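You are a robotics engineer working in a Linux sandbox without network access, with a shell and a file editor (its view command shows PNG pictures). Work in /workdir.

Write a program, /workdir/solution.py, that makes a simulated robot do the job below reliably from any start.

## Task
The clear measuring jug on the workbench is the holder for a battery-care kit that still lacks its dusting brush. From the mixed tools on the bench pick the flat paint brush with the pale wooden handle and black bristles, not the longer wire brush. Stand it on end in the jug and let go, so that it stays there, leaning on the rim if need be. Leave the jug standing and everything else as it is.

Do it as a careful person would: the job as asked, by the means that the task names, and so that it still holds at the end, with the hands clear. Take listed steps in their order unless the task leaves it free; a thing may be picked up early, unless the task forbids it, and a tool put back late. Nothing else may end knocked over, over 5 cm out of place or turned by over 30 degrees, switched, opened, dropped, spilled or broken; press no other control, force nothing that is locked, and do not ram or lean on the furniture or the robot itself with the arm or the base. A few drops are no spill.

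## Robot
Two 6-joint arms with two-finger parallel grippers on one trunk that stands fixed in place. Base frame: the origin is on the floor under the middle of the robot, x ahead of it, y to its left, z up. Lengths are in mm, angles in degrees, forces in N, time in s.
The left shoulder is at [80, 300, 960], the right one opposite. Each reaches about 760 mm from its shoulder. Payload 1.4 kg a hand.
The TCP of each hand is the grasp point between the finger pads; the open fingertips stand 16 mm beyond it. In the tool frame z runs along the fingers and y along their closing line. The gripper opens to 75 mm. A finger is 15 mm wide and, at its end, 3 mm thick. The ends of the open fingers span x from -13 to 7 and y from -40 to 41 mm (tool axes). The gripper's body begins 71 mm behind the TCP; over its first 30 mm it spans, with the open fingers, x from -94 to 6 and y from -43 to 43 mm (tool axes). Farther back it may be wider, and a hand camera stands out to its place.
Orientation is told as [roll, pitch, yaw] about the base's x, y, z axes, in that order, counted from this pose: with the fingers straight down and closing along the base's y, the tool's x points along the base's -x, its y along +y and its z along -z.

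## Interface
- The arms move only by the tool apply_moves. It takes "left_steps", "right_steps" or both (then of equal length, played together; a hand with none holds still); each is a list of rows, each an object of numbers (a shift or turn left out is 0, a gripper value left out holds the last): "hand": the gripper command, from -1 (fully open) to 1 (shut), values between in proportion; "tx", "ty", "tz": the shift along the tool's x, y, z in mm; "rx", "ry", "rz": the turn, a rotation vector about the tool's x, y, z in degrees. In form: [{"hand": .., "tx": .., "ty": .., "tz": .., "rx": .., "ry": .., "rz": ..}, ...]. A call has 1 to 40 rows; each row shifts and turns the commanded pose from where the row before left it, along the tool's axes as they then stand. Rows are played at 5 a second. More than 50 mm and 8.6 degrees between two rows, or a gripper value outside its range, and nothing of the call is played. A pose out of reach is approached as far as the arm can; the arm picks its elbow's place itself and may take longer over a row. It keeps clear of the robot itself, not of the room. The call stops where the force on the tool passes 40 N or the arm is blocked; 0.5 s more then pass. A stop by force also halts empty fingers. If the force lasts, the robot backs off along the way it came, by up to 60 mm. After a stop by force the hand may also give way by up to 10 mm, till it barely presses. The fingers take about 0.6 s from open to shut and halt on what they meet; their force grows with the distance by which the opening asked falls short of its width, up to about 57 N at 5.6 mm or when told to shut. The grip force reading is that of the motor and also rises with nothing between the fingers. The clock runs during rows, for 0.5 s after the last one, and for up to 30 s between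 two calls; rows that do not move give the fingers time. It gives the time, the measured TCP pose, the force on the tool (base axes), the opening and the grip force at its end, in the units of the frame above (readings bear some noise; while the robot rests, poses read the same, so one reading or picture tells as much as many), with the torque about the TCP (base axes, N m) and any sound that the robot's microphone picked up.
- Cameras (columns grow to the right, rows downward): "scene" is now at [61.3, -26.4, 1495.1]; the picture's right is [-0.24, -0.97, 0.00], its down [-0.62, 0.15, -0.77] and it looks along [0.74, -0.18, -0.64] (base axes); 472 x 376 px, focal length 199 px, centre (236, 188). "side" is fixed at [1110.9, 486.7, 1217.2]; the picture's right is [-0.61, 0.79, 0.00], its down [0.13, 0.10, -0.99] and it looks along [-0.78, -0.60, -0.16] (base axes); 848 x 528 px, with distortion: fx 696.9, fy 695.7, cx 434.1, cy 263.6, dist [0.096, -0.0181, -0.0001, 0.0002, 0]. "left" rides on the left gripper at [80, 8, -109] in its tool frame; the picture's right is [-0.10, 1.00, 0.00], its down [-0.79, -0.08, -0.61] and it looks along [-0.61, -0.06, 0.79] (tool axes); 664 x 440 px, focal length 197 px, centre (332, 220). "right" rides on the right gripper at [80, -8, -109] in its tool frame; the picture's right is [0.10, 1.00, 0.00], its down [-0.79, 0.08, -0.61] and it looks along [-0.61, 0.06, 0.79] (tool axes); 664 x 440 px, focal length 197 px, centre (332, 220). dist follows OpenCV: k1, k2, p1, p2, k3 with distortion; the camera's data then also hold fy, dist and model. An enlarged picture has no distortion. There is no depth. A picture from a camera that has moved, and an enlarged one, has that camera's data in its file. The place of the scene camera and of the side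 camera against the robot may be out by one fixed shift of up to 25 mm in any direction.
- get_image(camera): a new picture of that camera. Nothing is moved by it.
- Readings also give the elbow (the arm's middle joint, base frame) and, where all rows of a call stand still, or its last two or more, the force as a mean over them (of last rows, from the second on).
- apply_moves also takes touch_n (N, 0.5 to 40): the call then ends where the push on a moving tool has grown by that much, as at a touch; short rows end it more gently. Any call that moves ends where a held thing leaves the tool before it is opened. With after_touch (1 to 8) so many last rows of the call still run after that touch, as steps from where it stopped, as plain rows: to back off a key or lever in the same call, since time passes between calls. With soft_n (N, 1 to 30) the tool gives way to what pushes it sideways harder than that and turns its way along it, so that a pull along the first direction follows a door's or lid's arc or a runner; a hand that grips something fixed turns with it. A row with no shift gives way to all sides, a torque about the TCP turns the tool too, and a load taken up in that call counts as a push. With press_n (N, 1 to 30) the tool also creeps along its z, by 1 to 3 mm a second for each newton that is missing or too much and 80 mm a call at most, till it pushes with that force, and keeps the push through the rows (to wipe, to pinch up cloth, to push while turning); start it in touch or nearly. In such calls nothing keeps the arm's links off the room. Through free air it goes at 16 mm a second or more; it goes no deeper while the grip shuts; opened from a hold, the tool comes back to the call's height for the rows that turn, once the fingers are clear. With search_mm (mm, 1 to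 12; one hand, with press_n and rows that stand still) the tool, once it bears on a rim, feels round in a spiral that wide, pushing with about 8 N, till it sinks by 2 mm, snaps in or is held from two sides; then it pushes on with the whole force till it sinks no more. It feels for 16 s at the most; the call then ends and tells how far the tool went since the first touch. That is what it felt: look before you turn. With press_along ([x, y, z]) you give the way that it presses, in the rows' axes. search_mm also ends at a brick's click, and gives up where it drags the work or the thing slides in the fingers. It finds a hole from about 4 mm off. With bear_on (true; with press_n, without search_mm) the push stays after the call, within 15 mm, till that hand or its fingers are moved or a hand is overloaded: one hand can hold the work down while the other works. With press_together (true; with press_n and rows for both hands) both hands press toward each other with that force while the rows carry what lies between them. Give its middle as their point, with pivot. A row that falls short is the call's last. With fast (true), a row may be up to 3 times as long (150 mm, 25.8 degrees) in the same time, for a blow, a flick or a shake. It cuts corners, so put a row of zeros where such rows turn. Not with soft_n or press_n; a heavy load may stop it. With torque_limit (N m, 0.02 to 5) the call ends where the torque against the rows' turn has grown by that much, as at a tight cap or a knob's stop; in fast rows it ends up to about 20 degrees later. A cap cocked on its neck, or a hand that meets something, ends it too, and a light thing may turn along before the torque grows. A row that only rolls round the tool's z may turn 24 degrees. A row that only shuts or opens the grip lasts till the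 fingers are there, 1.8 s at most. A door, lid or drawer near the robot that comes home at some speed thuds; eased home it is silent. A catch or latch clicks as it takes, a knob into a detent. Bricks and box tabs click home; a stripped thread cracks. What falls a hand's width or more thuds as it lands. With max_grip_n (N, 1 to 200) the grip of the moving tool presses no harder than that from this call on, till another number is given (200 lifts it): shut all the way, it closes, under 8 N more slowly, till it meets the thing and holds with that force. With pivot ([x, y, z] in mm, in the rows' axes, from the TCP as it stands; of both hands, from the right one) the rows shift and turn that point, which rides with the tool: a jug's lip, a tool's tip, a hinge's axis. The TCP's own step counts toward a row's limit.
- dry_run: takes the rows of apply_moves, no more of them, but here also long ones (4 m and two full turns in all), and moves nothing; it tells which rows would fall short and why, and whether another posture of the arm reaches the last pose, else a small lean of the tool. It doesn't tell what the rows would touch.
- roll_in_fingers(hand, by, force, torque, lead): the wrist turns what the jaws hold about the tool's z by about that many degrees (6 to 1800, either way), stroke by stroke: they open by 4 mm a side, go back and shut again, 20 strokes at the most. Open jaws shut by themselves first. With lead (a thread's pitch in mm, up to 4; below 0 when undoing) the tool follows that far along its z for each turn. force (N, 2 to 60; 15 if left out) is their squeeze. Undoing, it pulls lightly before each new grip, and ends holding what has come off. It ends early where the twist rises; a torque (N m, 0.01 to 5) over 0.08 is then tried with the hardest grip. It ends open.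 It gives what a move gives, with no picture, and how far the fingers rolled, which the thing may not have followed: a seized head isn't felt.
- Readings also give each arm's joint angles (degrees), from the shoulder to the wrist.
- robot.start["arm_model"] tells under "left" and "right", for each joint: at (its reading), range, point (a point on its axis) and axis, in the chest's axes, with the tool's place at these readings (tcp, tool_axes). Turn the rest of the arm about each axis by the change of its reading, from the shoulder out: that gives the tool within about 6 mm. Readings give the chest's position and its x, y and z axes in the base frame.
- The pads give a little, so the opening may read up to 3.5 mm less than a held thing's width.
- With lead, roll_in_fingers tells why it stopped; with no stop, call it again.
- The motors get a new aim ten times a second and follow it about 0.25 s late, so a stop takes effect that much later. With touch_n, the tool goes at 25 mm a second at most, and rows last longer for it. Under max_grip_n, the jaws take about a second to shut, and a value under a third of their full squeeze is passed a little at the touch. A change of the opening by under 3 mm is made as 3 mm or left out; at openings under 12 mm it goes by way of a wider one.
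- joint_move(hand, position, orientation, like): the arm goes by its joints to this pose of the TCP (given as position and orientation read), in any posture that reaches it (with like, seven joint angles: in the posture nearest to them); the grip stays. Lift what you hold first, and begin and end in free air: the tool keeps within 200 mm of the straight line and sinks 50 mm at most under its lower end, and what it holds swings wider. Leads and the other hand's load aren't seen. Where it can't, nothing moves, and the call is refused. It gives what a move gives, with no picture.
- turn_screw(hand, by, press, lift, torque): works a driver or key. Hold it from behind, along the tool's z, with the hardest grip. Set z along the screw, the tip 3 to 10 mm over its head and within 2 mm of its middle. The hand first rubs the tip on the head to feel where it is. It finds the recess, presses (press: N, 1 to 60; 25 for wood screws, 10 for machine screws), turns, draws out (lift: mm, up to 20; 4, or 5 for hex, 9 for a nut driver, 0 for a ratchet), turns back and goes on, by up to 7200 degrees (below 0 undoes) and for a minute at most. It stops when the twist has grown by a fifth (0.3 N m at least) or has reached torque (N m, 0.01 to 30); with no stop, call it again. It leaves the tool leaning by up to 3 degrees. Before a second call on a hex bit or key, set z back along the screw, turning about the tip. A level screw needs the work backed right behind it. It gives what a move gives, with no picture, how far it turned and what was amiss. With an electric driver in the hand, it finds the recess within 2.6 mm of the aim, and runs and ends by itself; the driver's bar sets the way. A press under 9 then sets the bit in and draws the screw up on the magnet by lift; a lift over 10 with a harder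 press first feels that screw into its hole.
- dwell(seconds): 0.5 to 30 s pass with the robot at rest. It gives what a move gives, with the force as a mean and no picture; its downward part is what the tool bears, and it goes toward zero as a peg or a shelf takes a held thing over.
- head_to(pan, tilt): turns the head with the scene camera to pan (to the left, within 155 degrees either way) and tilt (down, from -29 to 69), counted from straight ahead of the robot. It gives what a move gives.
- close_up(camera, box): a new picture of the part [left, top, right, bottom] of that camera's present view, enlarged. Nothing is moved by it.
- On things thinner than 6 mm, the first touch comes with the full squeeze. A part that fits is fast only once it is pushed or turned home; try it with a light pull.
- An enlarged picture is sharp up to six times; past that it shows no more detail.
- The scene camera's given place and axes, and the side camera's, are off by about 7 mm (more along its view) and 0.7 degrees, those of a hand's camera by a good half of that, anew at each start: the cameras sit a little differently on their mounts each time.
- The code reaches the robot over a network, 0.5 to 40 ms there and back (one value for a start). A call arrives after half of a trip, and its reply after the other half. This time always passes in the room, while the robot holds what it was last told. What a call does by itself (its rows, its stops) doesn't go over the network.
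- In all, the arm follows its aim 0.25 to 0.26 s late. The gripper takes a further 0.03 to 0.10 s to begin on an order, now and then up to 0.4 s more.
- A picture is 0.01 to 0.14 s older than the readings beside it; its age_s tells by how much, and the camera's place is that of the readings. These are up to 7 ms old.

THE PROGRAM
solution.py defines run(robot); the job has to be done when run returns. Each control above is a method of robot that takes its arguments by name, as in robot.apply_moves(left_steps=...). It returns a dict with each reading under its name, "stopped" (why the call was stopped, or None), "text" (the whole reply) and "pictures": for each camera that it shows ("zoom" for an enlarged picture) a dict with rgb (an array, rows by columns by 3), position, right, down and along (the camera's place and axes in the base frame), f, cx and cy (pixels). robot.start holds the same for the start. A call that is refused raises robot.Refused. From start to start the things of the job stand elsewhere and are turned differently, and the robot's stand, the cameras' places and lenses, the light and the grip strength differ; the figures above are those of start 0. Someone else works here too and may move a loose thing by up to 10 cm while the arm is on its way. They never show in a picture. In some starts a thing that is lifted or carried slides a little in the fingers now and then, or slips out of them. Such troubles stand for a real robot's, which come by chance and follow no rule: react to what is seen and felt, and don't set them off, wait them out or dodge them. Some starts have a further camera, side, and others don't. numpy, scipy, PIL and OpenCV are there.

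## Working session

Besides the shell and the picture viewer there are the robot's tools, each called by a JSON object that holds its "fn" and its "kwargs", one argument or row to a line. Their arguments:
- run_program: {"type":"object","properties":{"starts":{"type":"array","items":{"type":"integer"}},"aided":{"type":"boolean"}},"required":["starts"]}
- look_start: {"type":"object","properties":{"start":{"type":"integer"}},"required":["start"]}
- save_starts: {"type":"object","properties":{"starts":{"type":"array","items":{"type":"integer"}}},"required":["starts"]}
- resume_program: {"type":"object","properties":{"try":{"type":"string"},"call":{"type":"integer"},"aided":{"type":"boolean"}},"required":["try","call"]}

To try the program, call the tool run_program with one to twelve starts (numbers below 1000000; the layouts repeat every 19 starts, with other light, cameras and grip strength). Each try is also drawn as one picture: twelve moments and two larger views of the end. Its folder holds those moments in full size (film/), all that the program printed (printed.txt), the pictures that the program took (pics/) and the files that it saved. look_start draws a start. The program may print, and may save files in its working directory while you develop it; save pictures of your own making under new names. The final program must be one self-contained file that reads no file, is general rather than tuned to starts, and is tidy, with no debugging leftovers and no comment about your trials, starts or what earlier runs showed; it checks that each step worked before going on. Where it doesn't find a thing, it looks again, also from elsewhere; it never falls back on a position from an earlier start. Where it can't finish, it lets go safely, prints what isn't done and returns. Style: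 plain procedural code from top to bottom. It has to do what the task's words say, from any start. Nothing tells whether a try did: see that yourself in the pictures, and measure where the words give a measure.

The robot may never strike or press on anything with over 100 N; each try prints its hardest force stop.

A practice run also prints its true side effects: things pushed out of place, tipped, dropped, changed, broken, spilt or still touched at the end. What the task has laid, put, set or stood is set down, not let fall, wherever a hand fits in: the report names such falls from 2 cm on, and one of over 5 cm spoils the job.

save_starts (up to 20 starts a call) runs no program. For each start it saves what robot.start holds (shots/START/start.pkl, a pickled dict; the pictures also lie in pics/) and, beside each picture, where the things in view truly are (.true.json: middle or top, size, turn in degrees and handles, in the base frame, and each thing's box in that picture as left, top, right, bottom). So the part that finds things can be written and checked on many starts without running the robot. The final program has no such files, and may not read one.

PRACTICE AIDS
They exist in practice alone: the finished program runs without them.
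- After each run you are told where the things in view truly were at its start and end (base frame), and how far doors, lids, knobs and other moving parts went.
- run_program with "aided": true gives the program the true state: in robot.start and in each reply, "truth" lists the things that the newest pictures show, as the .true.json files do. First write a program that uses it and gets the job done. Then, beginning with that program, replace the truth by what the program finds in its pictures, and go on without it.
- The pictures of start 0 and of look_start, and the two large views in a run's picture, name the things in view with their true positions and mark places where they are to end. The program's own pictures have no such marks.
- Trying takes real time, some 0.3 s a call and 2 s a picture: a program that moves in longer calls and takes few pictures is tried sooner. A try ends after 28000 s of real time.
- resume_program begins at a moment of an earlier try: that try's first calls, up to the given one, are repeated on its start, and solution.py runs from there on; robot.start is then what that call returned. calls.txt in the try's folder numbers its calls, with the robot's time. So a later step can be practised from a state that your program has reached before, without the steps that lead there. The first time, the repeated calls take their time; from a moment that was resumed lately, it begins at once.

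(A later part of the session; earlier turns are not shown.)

View /workdir/m.png

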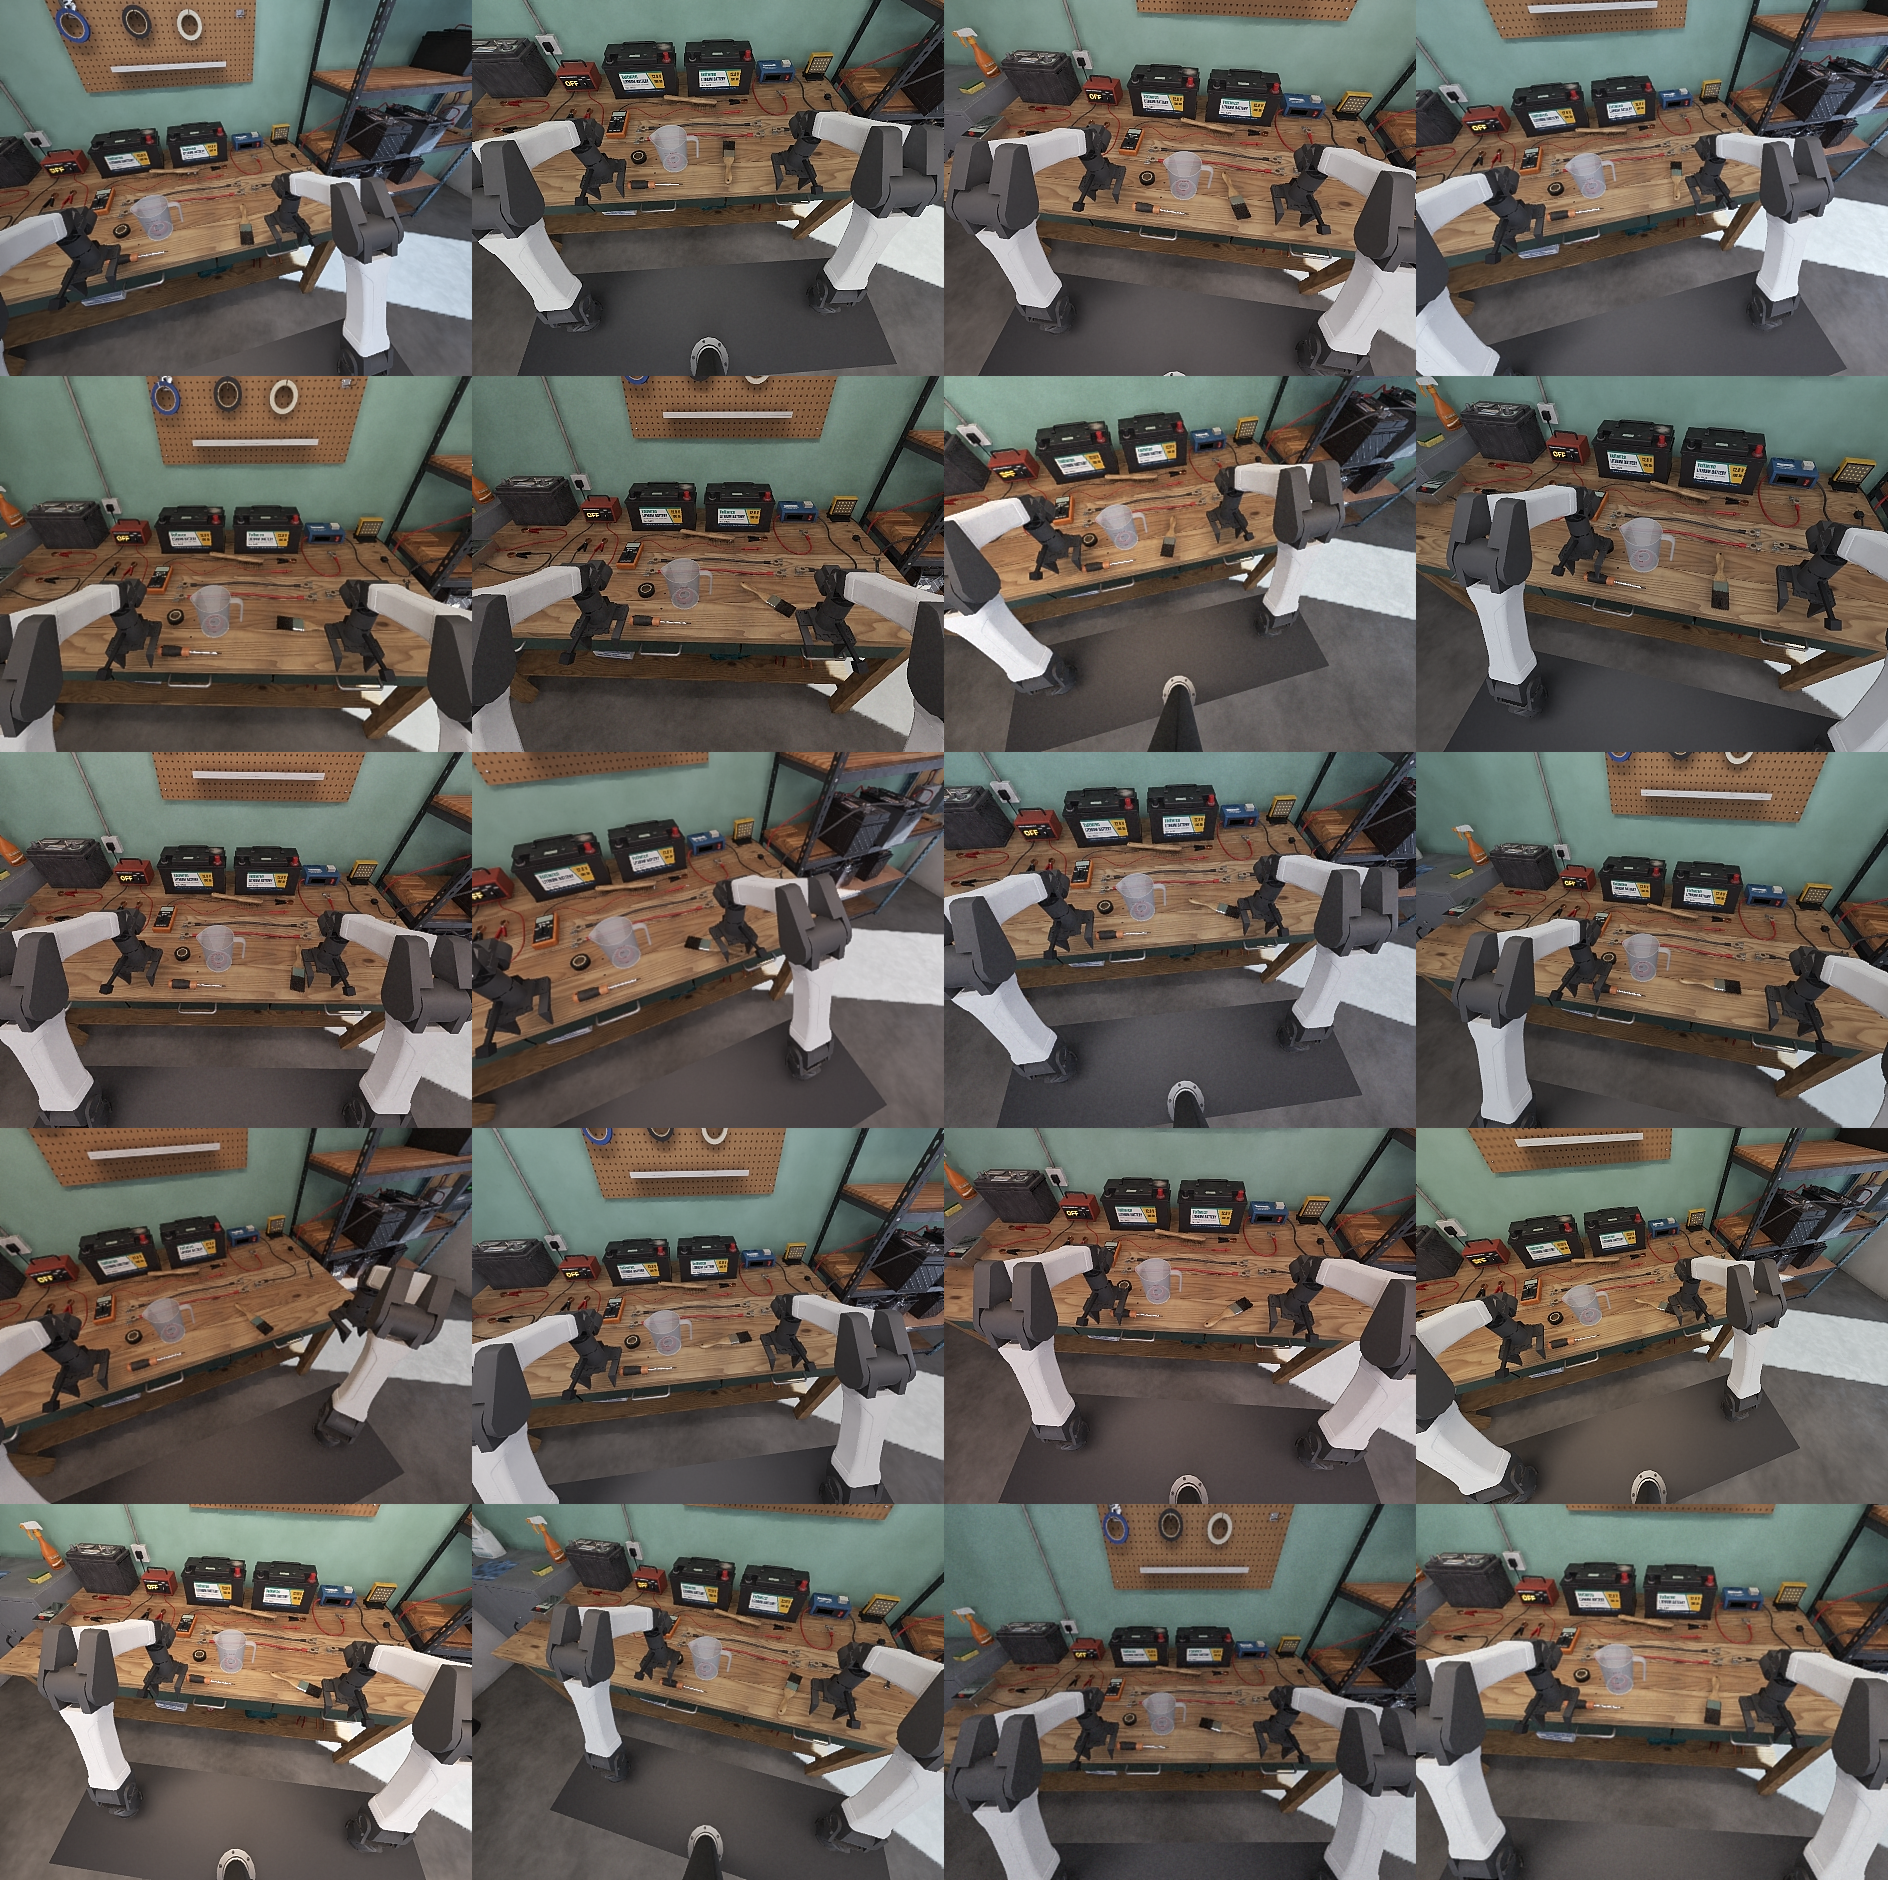

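```bash
cd /workdir; cat > solution.py <<'E'
import numpy as np, pickle
from PIL import Image
def proj(p,X):
    d=np.array(X,float)-p['position']
    z=d@p['along']
    return np.array([p['cx']+p['f']*(d@p['right'])/z,p['cy']+p['f']*(d@p['down'])/z])
def run(robot):
    tr={t['name']:t for t in robot.start['truth']}
    print(robot.start['truth'][:2])
    r=robot.head_to(pan=-5,tilt=52); print(r['text']); print(r.keys())
    r=robot.get_image(camera='scene'); print(r['text']); print(r.keys())
    p=r['pictures']['scene']
    for n in ('paint brush','measuring jug'):
        u,v=proj(p,tr[n]['centre'])
        z=robot.close_up(camera='scene',box=[int(u-40),int(v-32),int(u+40),int(v+32)])
        print(z['text']); q=z['pictures']['zoom']; print({k:(x.shape if k=='rgb' else x) for k,x in q.items()})
    z=robot.close_up(camera='scene',box=[150,100,350,250]);q=z['pictures']['zoom']; print({k:(x.shape if k=='rgb' else x) for k,x in q.items()})
    z=robot.close_up(camera='scene',box=[150,100,350,200]);q=z['pictures']['zoom']; print({k:(x.shape if k=='rgb' else x) for k,x in q.items()})
    r=robot.apply_moves(right_steps=[{'tz':-30}]*3); print(r['text']); print(r['pictures'].keys())
    r=robot.apply_moves(right_steps=[{'tz':0}]*3); print(r['right_position'])
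    r=robot.apply_moves(right_steps=[{'tz':0}]*3); print(r['right_position'])
    r=robot.joint_move(hand='right',position=[578,-195,920],orientation=[0,0,-11]); print(r['text'])
    r=robot.get_image(camera='right')
    z=robot.close_up(camera='right',box=[232,150,432,350]);q=z['pictures']['zoom']; print({k:(x.shape if k=='rgb' else x) for k,x in q.items()})
    r=robot.joint_move(hand='right',position=[578,-195,920],orientation=[0,0,80]); print(r['text'])
    r=robot.get_image(camera='right')
    r=robot.joint_move(hand='right',position=[600,-100,1100],orientation=[0,0,20]); print(r['text'])
    r=robot.joint_move(hand='right',position=[600,120,1040],orientation=[0,0,40]); print(r['text'])
    r=robot.get_image(camera='right')
    z=robot.close_up(camera='right',box=[232,50,432,250])
    print(robot.dry_run(right_steps=[{'ry':-90}])['text'])
    print(robot.dry_run(right_steps=[{'ry':90}]))
E
```

```text
(no output)
```

{"fn": "run_program", "kwargs": {
  "starts": [0],
  "aided": true
}}

```text
start 0: the program crashed; ended at 5 s after 10 calls; force stops 0; side effects: none; picture: runs/002_start0/film.png
truly, at the start (base frame, mm): paint brush middle [578.0, -195.0, 828.0], turned 169.0 degrees; measuring jug middle [630.0, 135.0, 892.0], turned -90.0 degrees; cross screwdriver middle [520.0, 220.0, 835.0], turned -90.0 degrees; insulating tape middle [660.0, 300.0, 829.0], turned -90.0 degrees; insulating tape middle [630.0, 150.0, 833.0], turned -90.0 degrees; right bench drawer middle [691.0, -337.0, 701.0], slid to 0.0 (shut 0.0, open 360.0); middle bench drawer middle [691.0, 230.0, 701.0], slid to 0.0 (shut 0.0, open 360.0); left red link clamp middle [765.0, 291.0, 827.0], turned -90.0 degrees; wing nut of the black inverter clamp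 middle [773.0, -299.0, 827.0], turned to 0.0 degrees (shut 0.0, open 180.0); right red link clamp middle [765.0, -211.0, 827.0], turned 90.0 degrees; wing nut of the right red link clamp middle [782.0, -241.0, 828.0], turned to -0.0 degrees (shut 0.0, open 180.0); black inverter clamp middle [790.0, -329.0, 827.0], turned -90.0 degrees; left black link clamp middle [835.0, 291.0, 827.0], turned -90.0 degrees
truly, at the end (base frame, mm): paint brush middle [578.0, -195.0, 828.0], turned 169.0 degrees; measuring jug middle [630.0, 135.0, 892.0], turned -90.0 degrees; cross screwdriver middle [520.0, 220.0, 835.0], turned -90.0 degrees; insulating tape middle [660.0, 300.0, 829.0], turned -90.0 degrees; insulating tape middle [630.0, 150.0, 833.0], turned -90.0 degrees; middle bench drawer middle [691.0, 230.0, 701.0], slid to 0.0 (shut 0.0, open 360.0); wing nut of the left red link clamp middle [748.0, 320.0, 827.0], turned to 0.0 degrees (shut 0.0, open 180.0); left red link clamp middle [765.0, 291.0, 827.0], turned -90.0 degrees; right bench drawer middle [691.0, -337.0, 701.0], slid to 0.0 (shut 0.0, open 360.0); wing nut of the black inverter clamp middle [773.0, -299.0, 827.0], turned to 0.0 degrees (shut 0.0, open 180.0); right red link clamp middle [765.0, -211.0, 827.0], turned 90.0 degrees; wing nut of the right red link clamp middle [782.0, -241.0, 828.0], turned to -0.0 degrees (shut 0.0, open 180.0); black inverter clamp middle [790.0, -329.0, 827.0], turned -90.0 degrees; wing nut of the left black link clamp middle [818.0, 320.0, 827.0], turned to 0.0 degrees (shut 0.0, open 180.0); left black link clamp middle [835.0, 291.0, 827.0], turned -90.0 degrees
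truly, parts that move: right bench drawer slides from 0 (shut) to 360 (open) mm: 0 at the start, 0 to 0 on the way, 0 at the end; middle bench drawer slides from 0 (shut) to 360 (open) mm: 0 at the start, 0 to 0 on the way, 0 at the end; wing nut of the black inverter clamp turns from 0 (shut) to 180 (open) degrees: 0 at the start, 0 to 0 on the way, 0 at the end; wing nut of the right red link clamp turns from 0 (shut) to 180 (open) degrees: -0 at the start, -0 to -0 on the way, -0 at the end; wing nut of the left red link clamp turns from 0 (shut) to 180 (open) degrees: 0 at the start, 0 to 0 on the way, 0 at the end; wing nut of the left black link clamp turns from 0 (shut) to 180 (open) degrees: 0 at the start, 0 to 0 on the way, 0 at the end
 49.3,   -8.4, 1473.5]), 'right': array([-0.0877, -0.9961,  0.    ]), 'down': array([-0.7843,  0.0691, -0.6165]), 'along': array([ 0.6141, -0.0541, -0.7874]), 'f': 1171.2, 'cx': 48.0, 'cy': 235.0, 'age_s': 0.047, 'rgb': (376, 472, 3)}
5.87 times; it has an f, cx and cy of its own
{'position': array([  49.3,   -8.4, 1473.5]), 'right': array([-0.0877, -0.9961,  0.    ]), 'down': array([-0.7844,  0.0691, -0.6165]), 'along': array([ 0.6141, -0.0541, -0.7874]), 'f': 1171.2, 'cx': 518.0, 'cy': 317.2, 'age_s': 0.034, 'rgb': (376, 472, 3)}
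{'position': array([  49.3,   -8.4, 1473.5]), 'right': array([-0.0877, -0.9961,  0.    ]), 'down': array([-0.7844,  0.0691, -0.6164]), 'along': array([ 0.6141, -0.0541, -0.7874]), 'f': 470.5, 'cx': 203.0, 'cy': 218.7, 'age_s': 0.044, 'rgb': (376, 472, 3)}
{'position': array([  49.3,   -8.4, 1473.5]), 'right': array([-0.0877, -0.9961,  0.    ]), 'down': array([-0.7844,  0.0691, -0.6164]), 'along': array([ 0.6141, -0.0541, -0.7874]), 'f': 470.5, 'cx': 203.0, 'cy': 277.7, 'age_s': 0.044, 'rgb': (376, 472, 3)}
time: 2.4
left_position: [398.4, 299.3, 885.8]
left_orientation: [0.4, -0.3, -0.5]
left_force: [0.3, 0.0, -0.8]
left_torque: [0.02, 0.01, 0.02]
left_opening: 74.9
left_gripper_force: 0.1
left_joint angles: [0.3, 26.7, 0.0, 93.1, 59.9, 90.4, -0.2]
left_elbow: [197.8, 299.1, 1196.0]
right_position: [398.1, -302.8, 969.9]
right_orientation: [-0.4, 0.3, -0.1]
right_force: [0.1, -0.7, -2.0]
right_torque: [0.01, -0.04, 0.05]
right_opening: 74.9
right_gripper_force: 0.1
right_joint angles: [-0.2, 25.0, 0.0, 76.4, 78.9, 90.4, -0.1]
right_elbow: [190.8, -299.8, 1198.9]
right joints allow a turn about the tool's z of: [120.0, -120.0]
chest position: [0.1, -0.2, 960.1]
chest axes: [[1.0, 0.0, 0.0], [0.0, 1.0, 0.0], [0.0, 0.0, 1.0]]
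head pan, tilt: [-5.0, 51.9]
dict_keys([])
[398.2, -302.8, 969.9]
[398.2, -302.7, 969.9]
Traceback (most recent call last):
  File "solution.py", line 22, in run
    r=robot.joint_move(hand='right',position=[578,-195,920],orientation=[0,0,-11]); print(r['text'])
Refused: it found no way there; nothing moved
```

```bash
cd /workdir; ls -R runs/002_start0; cat runs/002_start0/calls.txt; cat runs/002_start0/printed.txt | head -60 | cut -c1-300; python3 -c "
from PIL import Image
import glob
fs=sorted(glob.glob('runs/002_start0/pics/*zoom*.png'))
print(fs)
W=Image.new('RGB',(472*4,376*4))
for s,f in enumerate(fs[:4]):
    im=Image.open(f).resize((944,752),Image.BICUBIC);W.paste(im,(944*(s%2),752*(s//2)))
W.save('m.png')"
```

```text
runs/002_start0:
calls.txt
film
film.png
pics
printed.txt
solution.py

runs/002_start0/film:
00_0s.png
01_0s.png
02_0s.png
03_1s.png
04_1s.png
05_1s.png
06_1s.png
07_1s.png
08_1s.png
09_5s.png
10_5s.png
11_5s.png

runs/002_start0/pics:
000_left.json
000_left.png
000_right.json
000_right.png
000_scene.json
000_scene.png
000_side.json
000_side.png
002_scene.json
002_scene.png
003_zoom.json
003_zoom.png
004_zoom.json
004_zoom.png
005_zoom.json
005_zoom.png
006_zoom.json
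006_zoom.png
1 1.2 s head_to
2 1.2 s get_image
3 1.2 s close_up
4 1.2 s close_up
5 1.2 s close_up
6 1.2 s close_up
7 2.4 s apply_moves
8 3.5 s apply_moves
9 4.6 s apply_moves
[{'name': 'paint brush', 'centre': [578.0, -195.0, 828.0], 'size': [220.0, 51.0, 17.0], 'yaw': 169.0, 'tilt': 0, 'foot_top_z': [820.0, 837.0], 'handles': [[641.0, -207.0, 828.0]]}, {'name': 'measuring jug', 'centre': [630.0, 135.0, 892.0], 'size': [173.0, 120.0, 145.0], 'yaw': -90.0, 'tilt': 0, 'foo
time: 1.2
left_position: [398.4, 299.3, 885.8]
left_orientation: [0.4, -0.3, -0.5]
left_force: [0.1, 0.0, -0.7]
left_torque: [-0.02, -0.01, 0.01]
left_opening: 74.9
left_gripper_force: 0.1
left_joint angles: [0.3, 26.7, 0.0, 93.1, 59.9, 90.4, -0.2]
left_elbow: [197.8, 299.1, 1196.0]
right_position: [398.5, -303.7, 884.5]
right_orientation: [-0.4, -0.4, -0.1]
right_force: [-0.7, -0.6, -0.3]
right_torque: [-0.01, 0.0, -0.03]
right_opening: 74.9
right_gripper_force: 0.1
right_joint angles: [-0.3, 26.7, 0.0, 93.3, 59.6, 90.4, -0.2]
right_elbow: [198.9, -301.0, 1195.8]
chest position: [0.1, -0.2, 960.1]
chest axes: [[1.0, 0.0, 0.0], [0.0, 1.0, 0.0], [0.0, 0.0, 1.0]]
head pan, tilt: [-5.0, 51.9]
dict_keys(['stopped', 'text', 'time', 'left_position', 'left_orientation', 'left_force', 'left_torque', 'left_opening', 'left_gripper_force', 'left_joint angles', 'left_elbow', 'right_position', 'right_orientation', 'right_force', 'right_torque', 'right_opening', 'right_gripper_force', 'right_joint 
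taken
dict_keys(['stopped', 'text', 'taken', 'truth', 'pictures'])
5.87 times; it has an f, cx and cy of its own
{'position': array([  49.3,   -8.4, 1473.5]), 'right': array([-0.0877, -0.9961,  0.    ]), 'down': array([-0.7843,  0.0691, -0.6165]), 'along': array([ 0.6141, -0.0541, -0.7874]), 'f': 1171.2, 'cx': 48.0, 'cy': 235.0, 'age_s': 0.047, 'rgb': (376, 472, 3)}
5.87 times; it has an f, cx and cy of its own
{'position': array([  49.3,   -8.4, 1473.5]), 'right': array([-0.0877, -0.9961,  0.    ]), 'down': array([-0.7844,  0.0691, -0.6165]), 'along': array([ 0.6141, -0.0541, -0.7874]), 'f': 1171.2, 'cx': 518.0, 'cy': 317.2, 'age_s': 0.034, 'rgb': (376, 472, 3)}
{'position': array([  49.3,   -8.4, 1473.5]), 'right': array([-0.0877, -0.9961,  0.    ]), 'down': array([-0.7844,  0.0691, -0.6164]), 'along': array([ 0.6141, -0.0541, -0.7874]), 'f': 470.5, 'cx': 203.0, 'cy': 218.7, 'age_s': 0.044, 'rgb': (376, 472, 3)}
{'position': array([  49.3,   -8.4, 1473.5]), 'right': array([-0.0877, -0.9961,  0.    ]), 'down': array([-0.7844,  0.0691, -0.6164]), 'along': array([ 0.6141, -0.0541, -0.7874]), 'f': 470.5, 'cx': 203.0, 'cy': 277.7, 'age_s': 0.044, 'rgb': (376, 472, 3)}
time: 2.4
left_position: [398.4, 299.3, 885.8]
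left_orientation: [0.4, -0.3, -0.5]
left_force: [0.3, 0.0, -0.8]
left_torque: [0.02, 0.01, 0.02]
left_opening: 74.9
left_gripper_force: 0.1
left_joint angles: [0.3, 26.7, 0.0, 93.1, 59.9, 90.4, -0.2]
left_elbow: [197.8, 299.1, 1196.0]
right_position: [398.1, -302.8, 969.9]
right_orientation: [-0.4, 0.3, -0.1]
right_force: [0.1, -0.7, -2.0]
right_torque: [0.01, -0.04, 0.05]
right_opening: 74.9
right_gripper_force: 0.1
right_joint angles: [-0.2, 25.0, 0.0, 76.4, 78.9, 90.4, -0.1]
right_elbow: [190.8, -299.8, 1198.9]
right joints allow a turn about the tool's z of: [120.0, -120.0]
chest position: [0.1, -0.2, 960.1]
chest axes: [[1.0, 0.0, 0.0], [0.0, 1.0, 0.0], [0.0, 0.0, 1.0]]
head pan, tilt: [-5.0, 51.9]
dict_keys([])
[398.2, -302.8, 969.9]
[398.2, -302.7, 969.9]
Traceback (most recent call last):
  File "solution.py", line 22, in run
['runs/002_start0/pics/003_zoom.png', 'runs/002_start0/pics/004_zoom.png', 'runs/002_start0/pics/005_zoom.png', 'runs/002_start0/pics/006_zoom.png']
```

View /workdir/m.png

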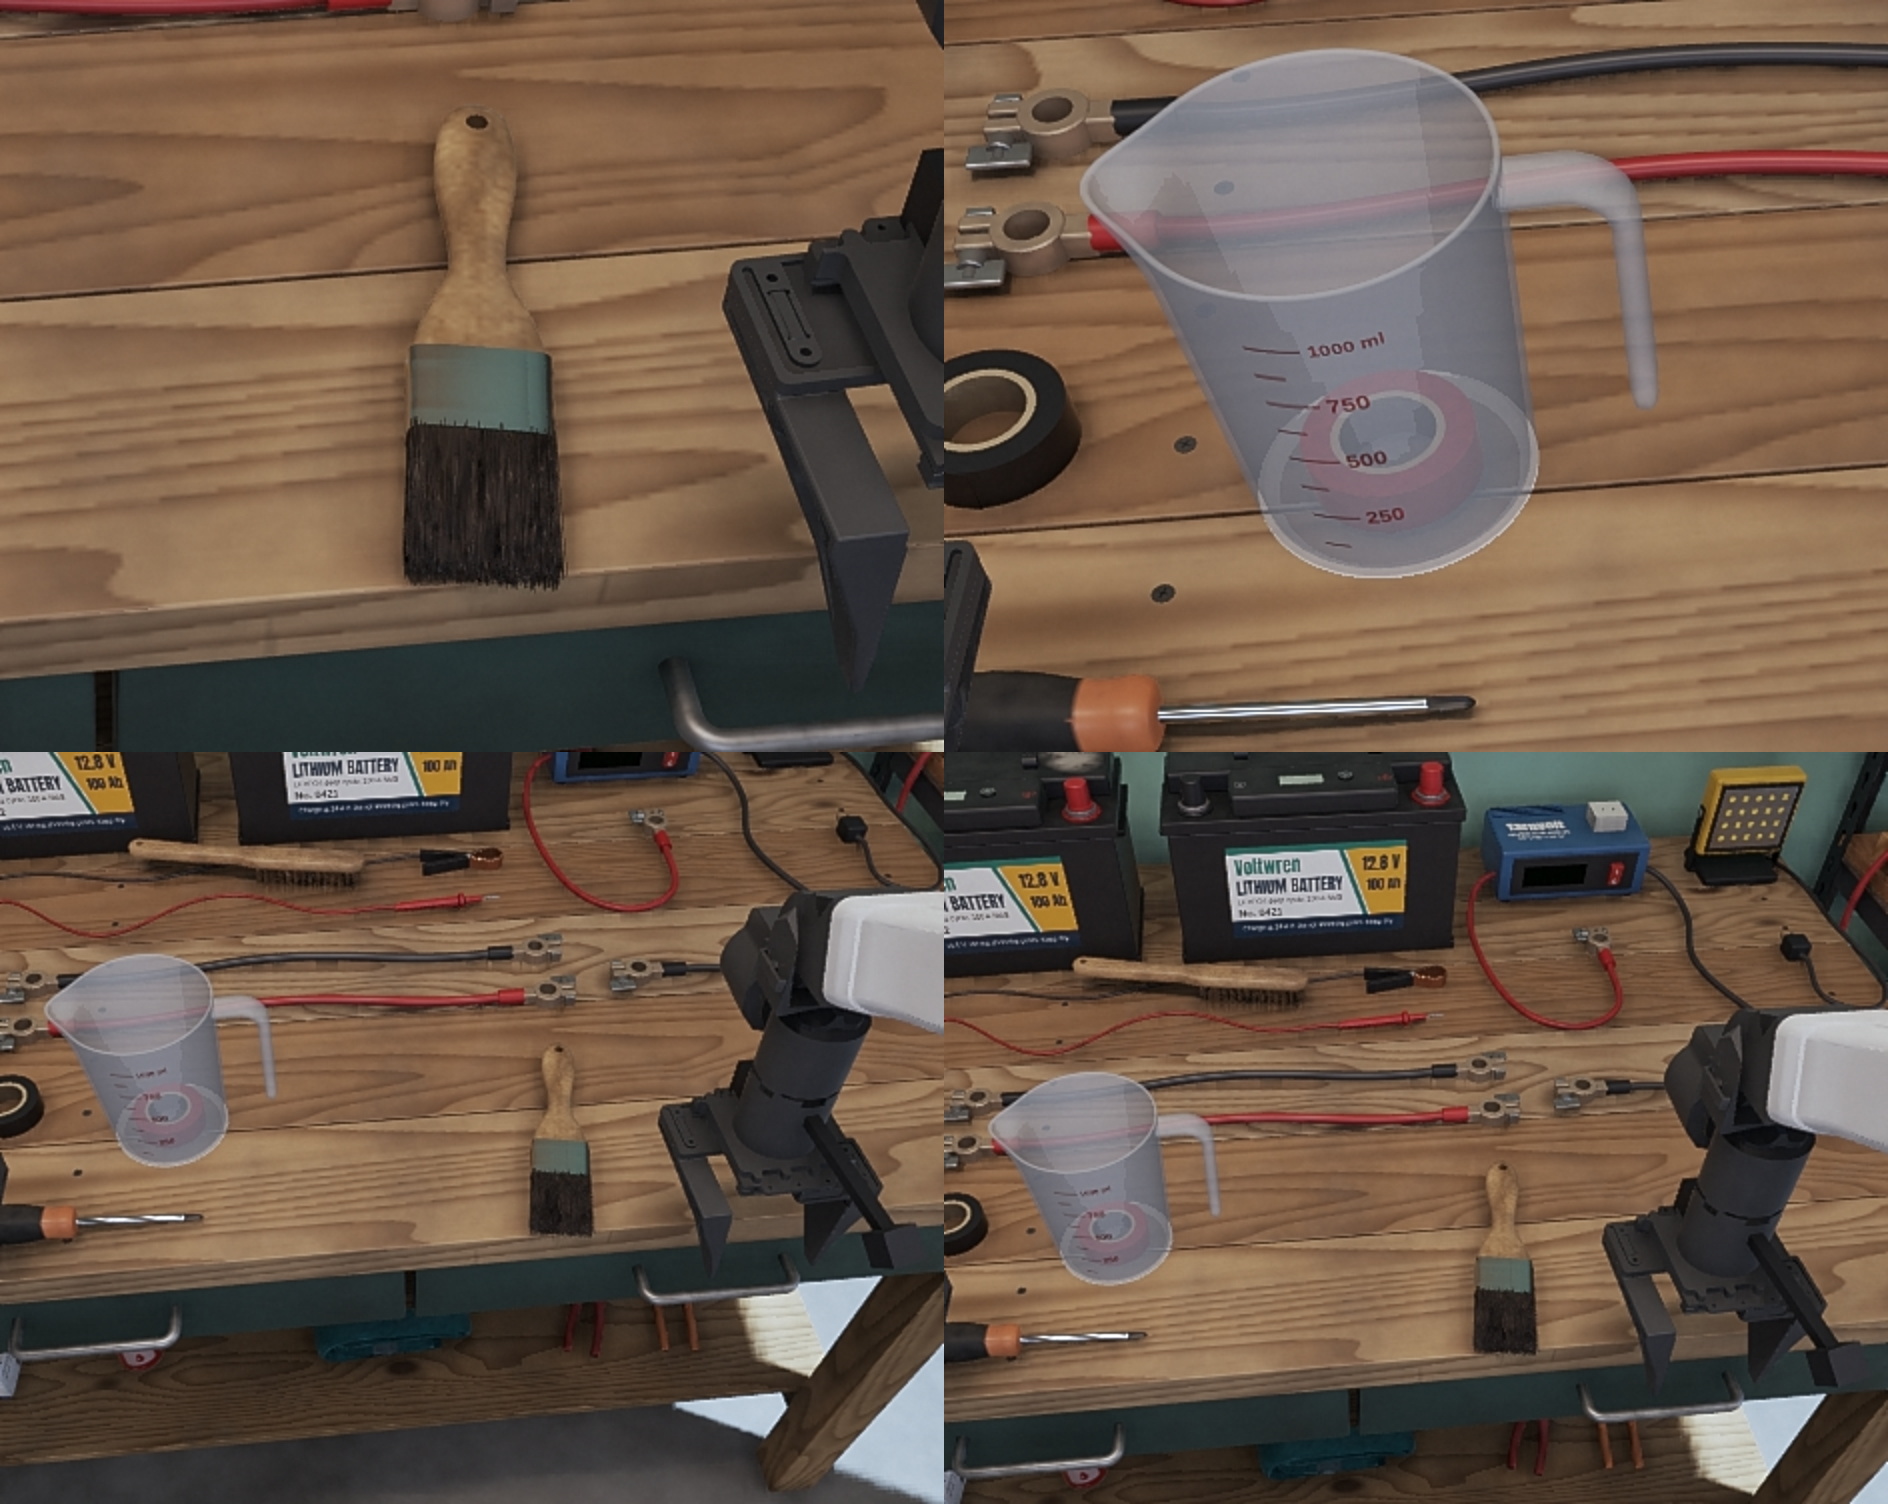

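```bash
cd /workdir; cat > dev/util.py <<'E'
import numpy as np, json, cv2
from PIL import Image
def load(name):
    name=name[:-4] if name.endswith('.png') else name
    p={k:np.array(v) if isinstance(v,list) else v for k,v in json.load(open(name+'.json')).items()}
    p['rgb']=np.array(Image.open(name+'.png').convert('RGB')); return p
def proj(p,X):
    d=np.array(X,float)-p['position']; z=d@p['along']
    return np.stack([p['cx']+p['f']*(d@p['right'])/z,p['cy']+p['f']*(d@p['down'])/z],-1)
def montage(ims,cols,name='m.png',scale=1):
    ims=[Image.open(i).convert('RGB') if isinstance(i,str) else Image.fromarray(i) for i in ims]
    if scale!=1: ims=[i.resize((int(i.width*scale),int(i.height*scale)),Image.BICUBIC) for i in ims]
    w=max(i.width for i in ims);h=max(i.height for i in ims)
    W=Image.new('RGB',(w*cols,h*((len(ims)+cols-1)//cols)))
    for s,i in enumerate(ims): W.paste(i,(w*(s%cols),h*(s//cols)))
    W.save(name)
E
cat > dev/t1.py <<'E'
import sys; sys.path.insert(0,'dev')
from util import *
p=load('runs/002_start0/pics/003_zoom')
a=np.radians(169);ex=np.array([np.cos(a),np.sin(a),0]);ey=np.array([-np.sin(a),np.cos(a),0])
s,t=np.meshgrid(np.arange(-150,150,.2),np.arange(50,-50,-.2))
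X=np.array([578,-195,834])+s[...,None]*ex+t[...,None]*ey
uv=proj(p,X).astype(np.float32)
im=cv2.remap(p['rgb'],uv[...,0],uv[...,1],cv2.INTER_CUBIC)
for k in range(0,1500,50): cv2.line(im,(k,0),(k,20),(255,255,255)); cv2.putText(im,str(k//5-150),(k,35),0,.4,(255,255,255))
for k in range(0,500,50): cv2.line(im,(0,k),(20,k),(255,255,255))
Image.fromarray(im).save('m.png')
E
python3 dev/t1.py
```

```text
(no output)
```

View /workdir/m.png

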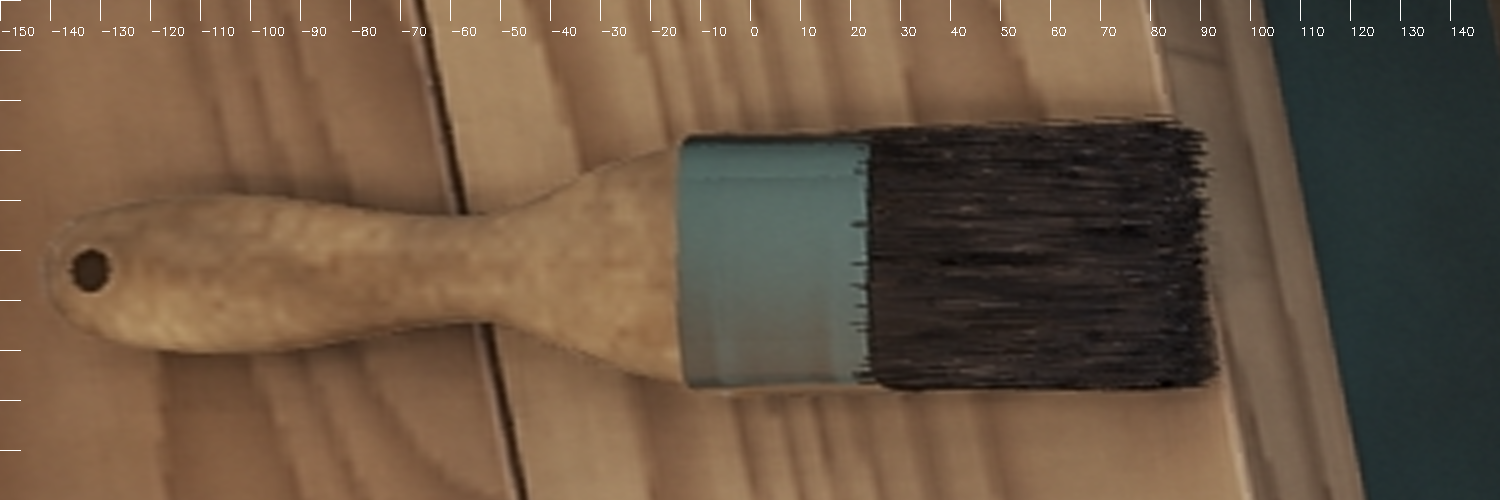

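```bash
cd /workdir; cat > dev/t2.py <<'E'
import sys; sys.path.insert(0,'dev')
from kin import *
import json,glob
def margin(T,side=-1):
    q,d=ik(T,side)
    if q is None: return -(d-516)-10
    return min(q[2]-15,q[3]+74,101.8-q[3],88-abs(q[4]),118-abs(q[5]))
def grasp(c,yaw,s,sgn,alpha,beta):
    e=np.array([np.cos(np.radians(yaw)),np.sin(np.radians(yaw)),0])
    x=e*sgn; z=-UP; R=np.c_[x,np.cross(z,x),z]
    R=rot(x,beta)@R@rot([0,1,0],alpha)
    p=np.array([c[0],c[1],820])+e*s
    p=p-16*R[:,2]
    return pose(R,p)
for s in range(19):
    th={}
    for f in glob.glob(f'shots/{s}/pics/*.true.json'):
        for t in json.load(open(f))['things']: th[t['name']]=t
    b=th['paint brush']
    out=[]
    for name,ss,sg,al in(('bristles-down',[-80,-64,-45],[1],range(-10,26,5)),('handle-down',[35,45],[-1],range(0,26,5)),('shift',[0,20,32,45],[1,-1],range(-40,26,5))):
        for bm in (0,10):
            best=max((margin(grasp(b['centre'],b['yaw'],x,g,a,be)),x,g,a,be) for x in ss for g in sg for a in al for be in {-bm,0,bm})
            out.append('%s %4.0f %s'%(name[:3],best[0],str(best[1:]).ljust(18)))
    print(s,b['centre'][:2],b['yaw'],'|'.join(out))
E
python3 dev/t2.py
```

```text
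0 [578.0, -195.0] 169.0 bri  -55 (-45, 1, -10, 0)  |bri  -40 (-45, 1, -10, -10)|han  -33 (45, -1, 25, 0)   |han  -31 (45, -1, 10, -10) |shi   71 (45, 1, -35, 0)   |shi   79 (32, 1, -40, -10) 
1 [571.0, -119.0] -8.0 bri  -23 (-80, 1, 25, 0)   |bri  -16 (-45, 1, -10, -10)|han  -97 (35, -1, 0, 0)    |han  -80 (35, -1, 0, -10)  |shi   58 (0, -1, -40, 0)   |shi   65 (0, -1, -40, -10) 
2 [529.0, -140.0] -161.0 bri  -25 (-45, 1, -10, 0)  |bri  -25 (-45, 1, -10, 0)  |han  -62 (45, -1, 25, 0)   |han  -57 (45, -1, 0, 10)   |shi   86 (32, 1, -40, 0)   |shi   86 (32, 1, -40, 0)   
3 [595.0, -251.0] -18.0 bri  -29 (-80, 1, 25, 0)   |bri  -28 (-80, 1, 10, -10) |han  -94 (35, -1, 0, 0)    |han  -80 (35, -1, 0, -10)  |shi   61 (0, -1, -40, 0)   |shi   67 (0, -1, -40, -10) 
4 [577.0, -230.0] 82.0 bri   20 (-45, 1, 25, 0)   |bri   35 (-80, 1, 25, -10) |han  -34 (35, -1, 0, 0)    |han   14 (35, -1, 0, 10)   |shi   23 (0, 1, 25, 0)     |shi   43 (45, -1, -40, 10) 
5 [639.0, -196.0] -130.0 bri -107 (-45, 1, -10, 0)  |bri  -80 (-45, 1, -10, 10) |han  -12 (45, -1, 0, 0)    |han  -12 (45, -1, 0, 0)    |shi   44 (45, 1, -40, 0)   |shi   56 (45, 1, -40, 10)  
6 [505.0, -90.0] 159.0 bri  -10 (-45, 1, -10, 0)  |bri   24 (-45, 1, -10, -10)|han   -1 (45, -1, 25, 0)   |han   -0 (45, -1, 25, -10) |shi   59 (32, 1, -35, 0)   |shi   67 (0, 1, -35, -10)  
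7 [502.0, -110.0] -178.0 bri   -6 (-45, 1, -10, 0)  |bri   13 (-45, 1, -10, -10)|han  -33 (45, -1, 25, 0)   |han  -31 (45, -1, 10, -10) |shi   74 (0, 1, -35, 0)    |shi   83 (20, 1, -35, -10) 
8 [508.0, -260.0] 166.0 bri   25 (-45, 1, -10, 0)  |bri   32 (-45, 1, -10, -10)|han  -35 (45, -1, 25, 0)   |han  -33 (45, -1, 10, -10) |shi   75 (0, 1, -35, 0)    |shi   85 (20, 1, -35, -10) 
9 [496.0, -259.0] 54.0 bri   11 (-80, 1, 25, 0)   |bri   12 (-80, 1, 25, 10)  |han   18 (35, -1, 0, 0)    |han   32 (35, -1, 0, 10)   |shi   61 (45, -1, -35, 0)  |shi   70 (32, -1, -30, 10) 
10 [570.0, -195.0] -117.0 bri  -35 (-45, 1, -10, 0)  |bri    4 (-45, 1, -10, 10) |han    4 (45, -1, 25, 0)   |han    5 (45, -1, 25, 10)  |shi   54 (20, 1, -40, 0)   |shi   63 (20, 1, -35, 10)  
11 [561.0, -103.0] -90.0 bri  -42 (-45, 1, -10, 0)  |bri    5 (-45, 1, -10, 10) |han   23 (45, -1, 25, 0)   |han   23 (45, -1, 25, 0)   |shi   23 (45, -1, 25, 0)   |shi   44 (0, 1, -40, 10)   
12 [540.0, -290.0] -160.0 bri   -5 (-45, 1, -10, 0)  |bri   12 (-45, 1, -10, 10) |han  -36 (45, -1, 25, 0)   |han  -35 (45, -1, 5, 10)   |shi   75 (20, 1, -35, 0)   |shi   84 (32, 1, -35, 10)  
13 [572.0, -137.0] -82.0 bri  -34 (-45, 1, -10, 0)  |bri   17 (-45, 1, -10, 10) |han  -15 (35, -1, 10, 0)   |han   29 (45, -1, 5, -10)  |shi  -12 (0, -1, 25, 0)    |shi   30 (0, 1, -35, 10)   
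14 [498.0, -135.0] -55.0 bri   30 (-45, 1, 20, 0)   |bri   40 (-80, 1, 25, 10)  |han   18 (35, -1, 0, 0)    |han   37 (35, -1, 0, -10)  |shi   39 (45, -1, -40, 0)  |shi   47 (45, -1, -20, -10)
15 [560.0, -207.0] -127.0 bri  -28 (-45, 1, -10, 0)  |bri    7 (-45, 1, -10, 10) |han   -7 (45, -1, 25, 0)   |han   -6 (45, -1, 25, 10)  |shi   61 (45, 1, -35, 0)   |shi   69 (20, 1, -35, 10)  
16 [557.0, -177.0] -113.0 bri  -26 (-45, 1, -10, 0)  |bri   15 (-45, 1, -10, 10) |han    6 (45, -1, 25, 0)   |han    7 (45, -1, 25, 10)  |shi   53 (20, 1, -40, 0)   |shi   62 (0, 1, -35, 10)   
17 [500.0, -204.0] -17.0 bri  -17 (-80, 1, 25, 0)   |bri  -15 (-80, 1, 25, -10) |han   -1 (35, -1, 0, 0)    |han   18 (35, -1, 0, -10)  |shi   70 (32, -1, -35, 0)  |shi   79 (32, -1, -35, -10)
18 [559.0, -168.0] 71.0 bri   15 (-80, 1, 25, 0)   |bri   15 (-80, 1, 25, 10)  |han  -49 (35, -1, 0, 0)    |han  -16 (35, -1, 0, 10)   |shi   48 (0, -1, -40, 0)   |shi   59 (0, -1, -35, 10)  
```

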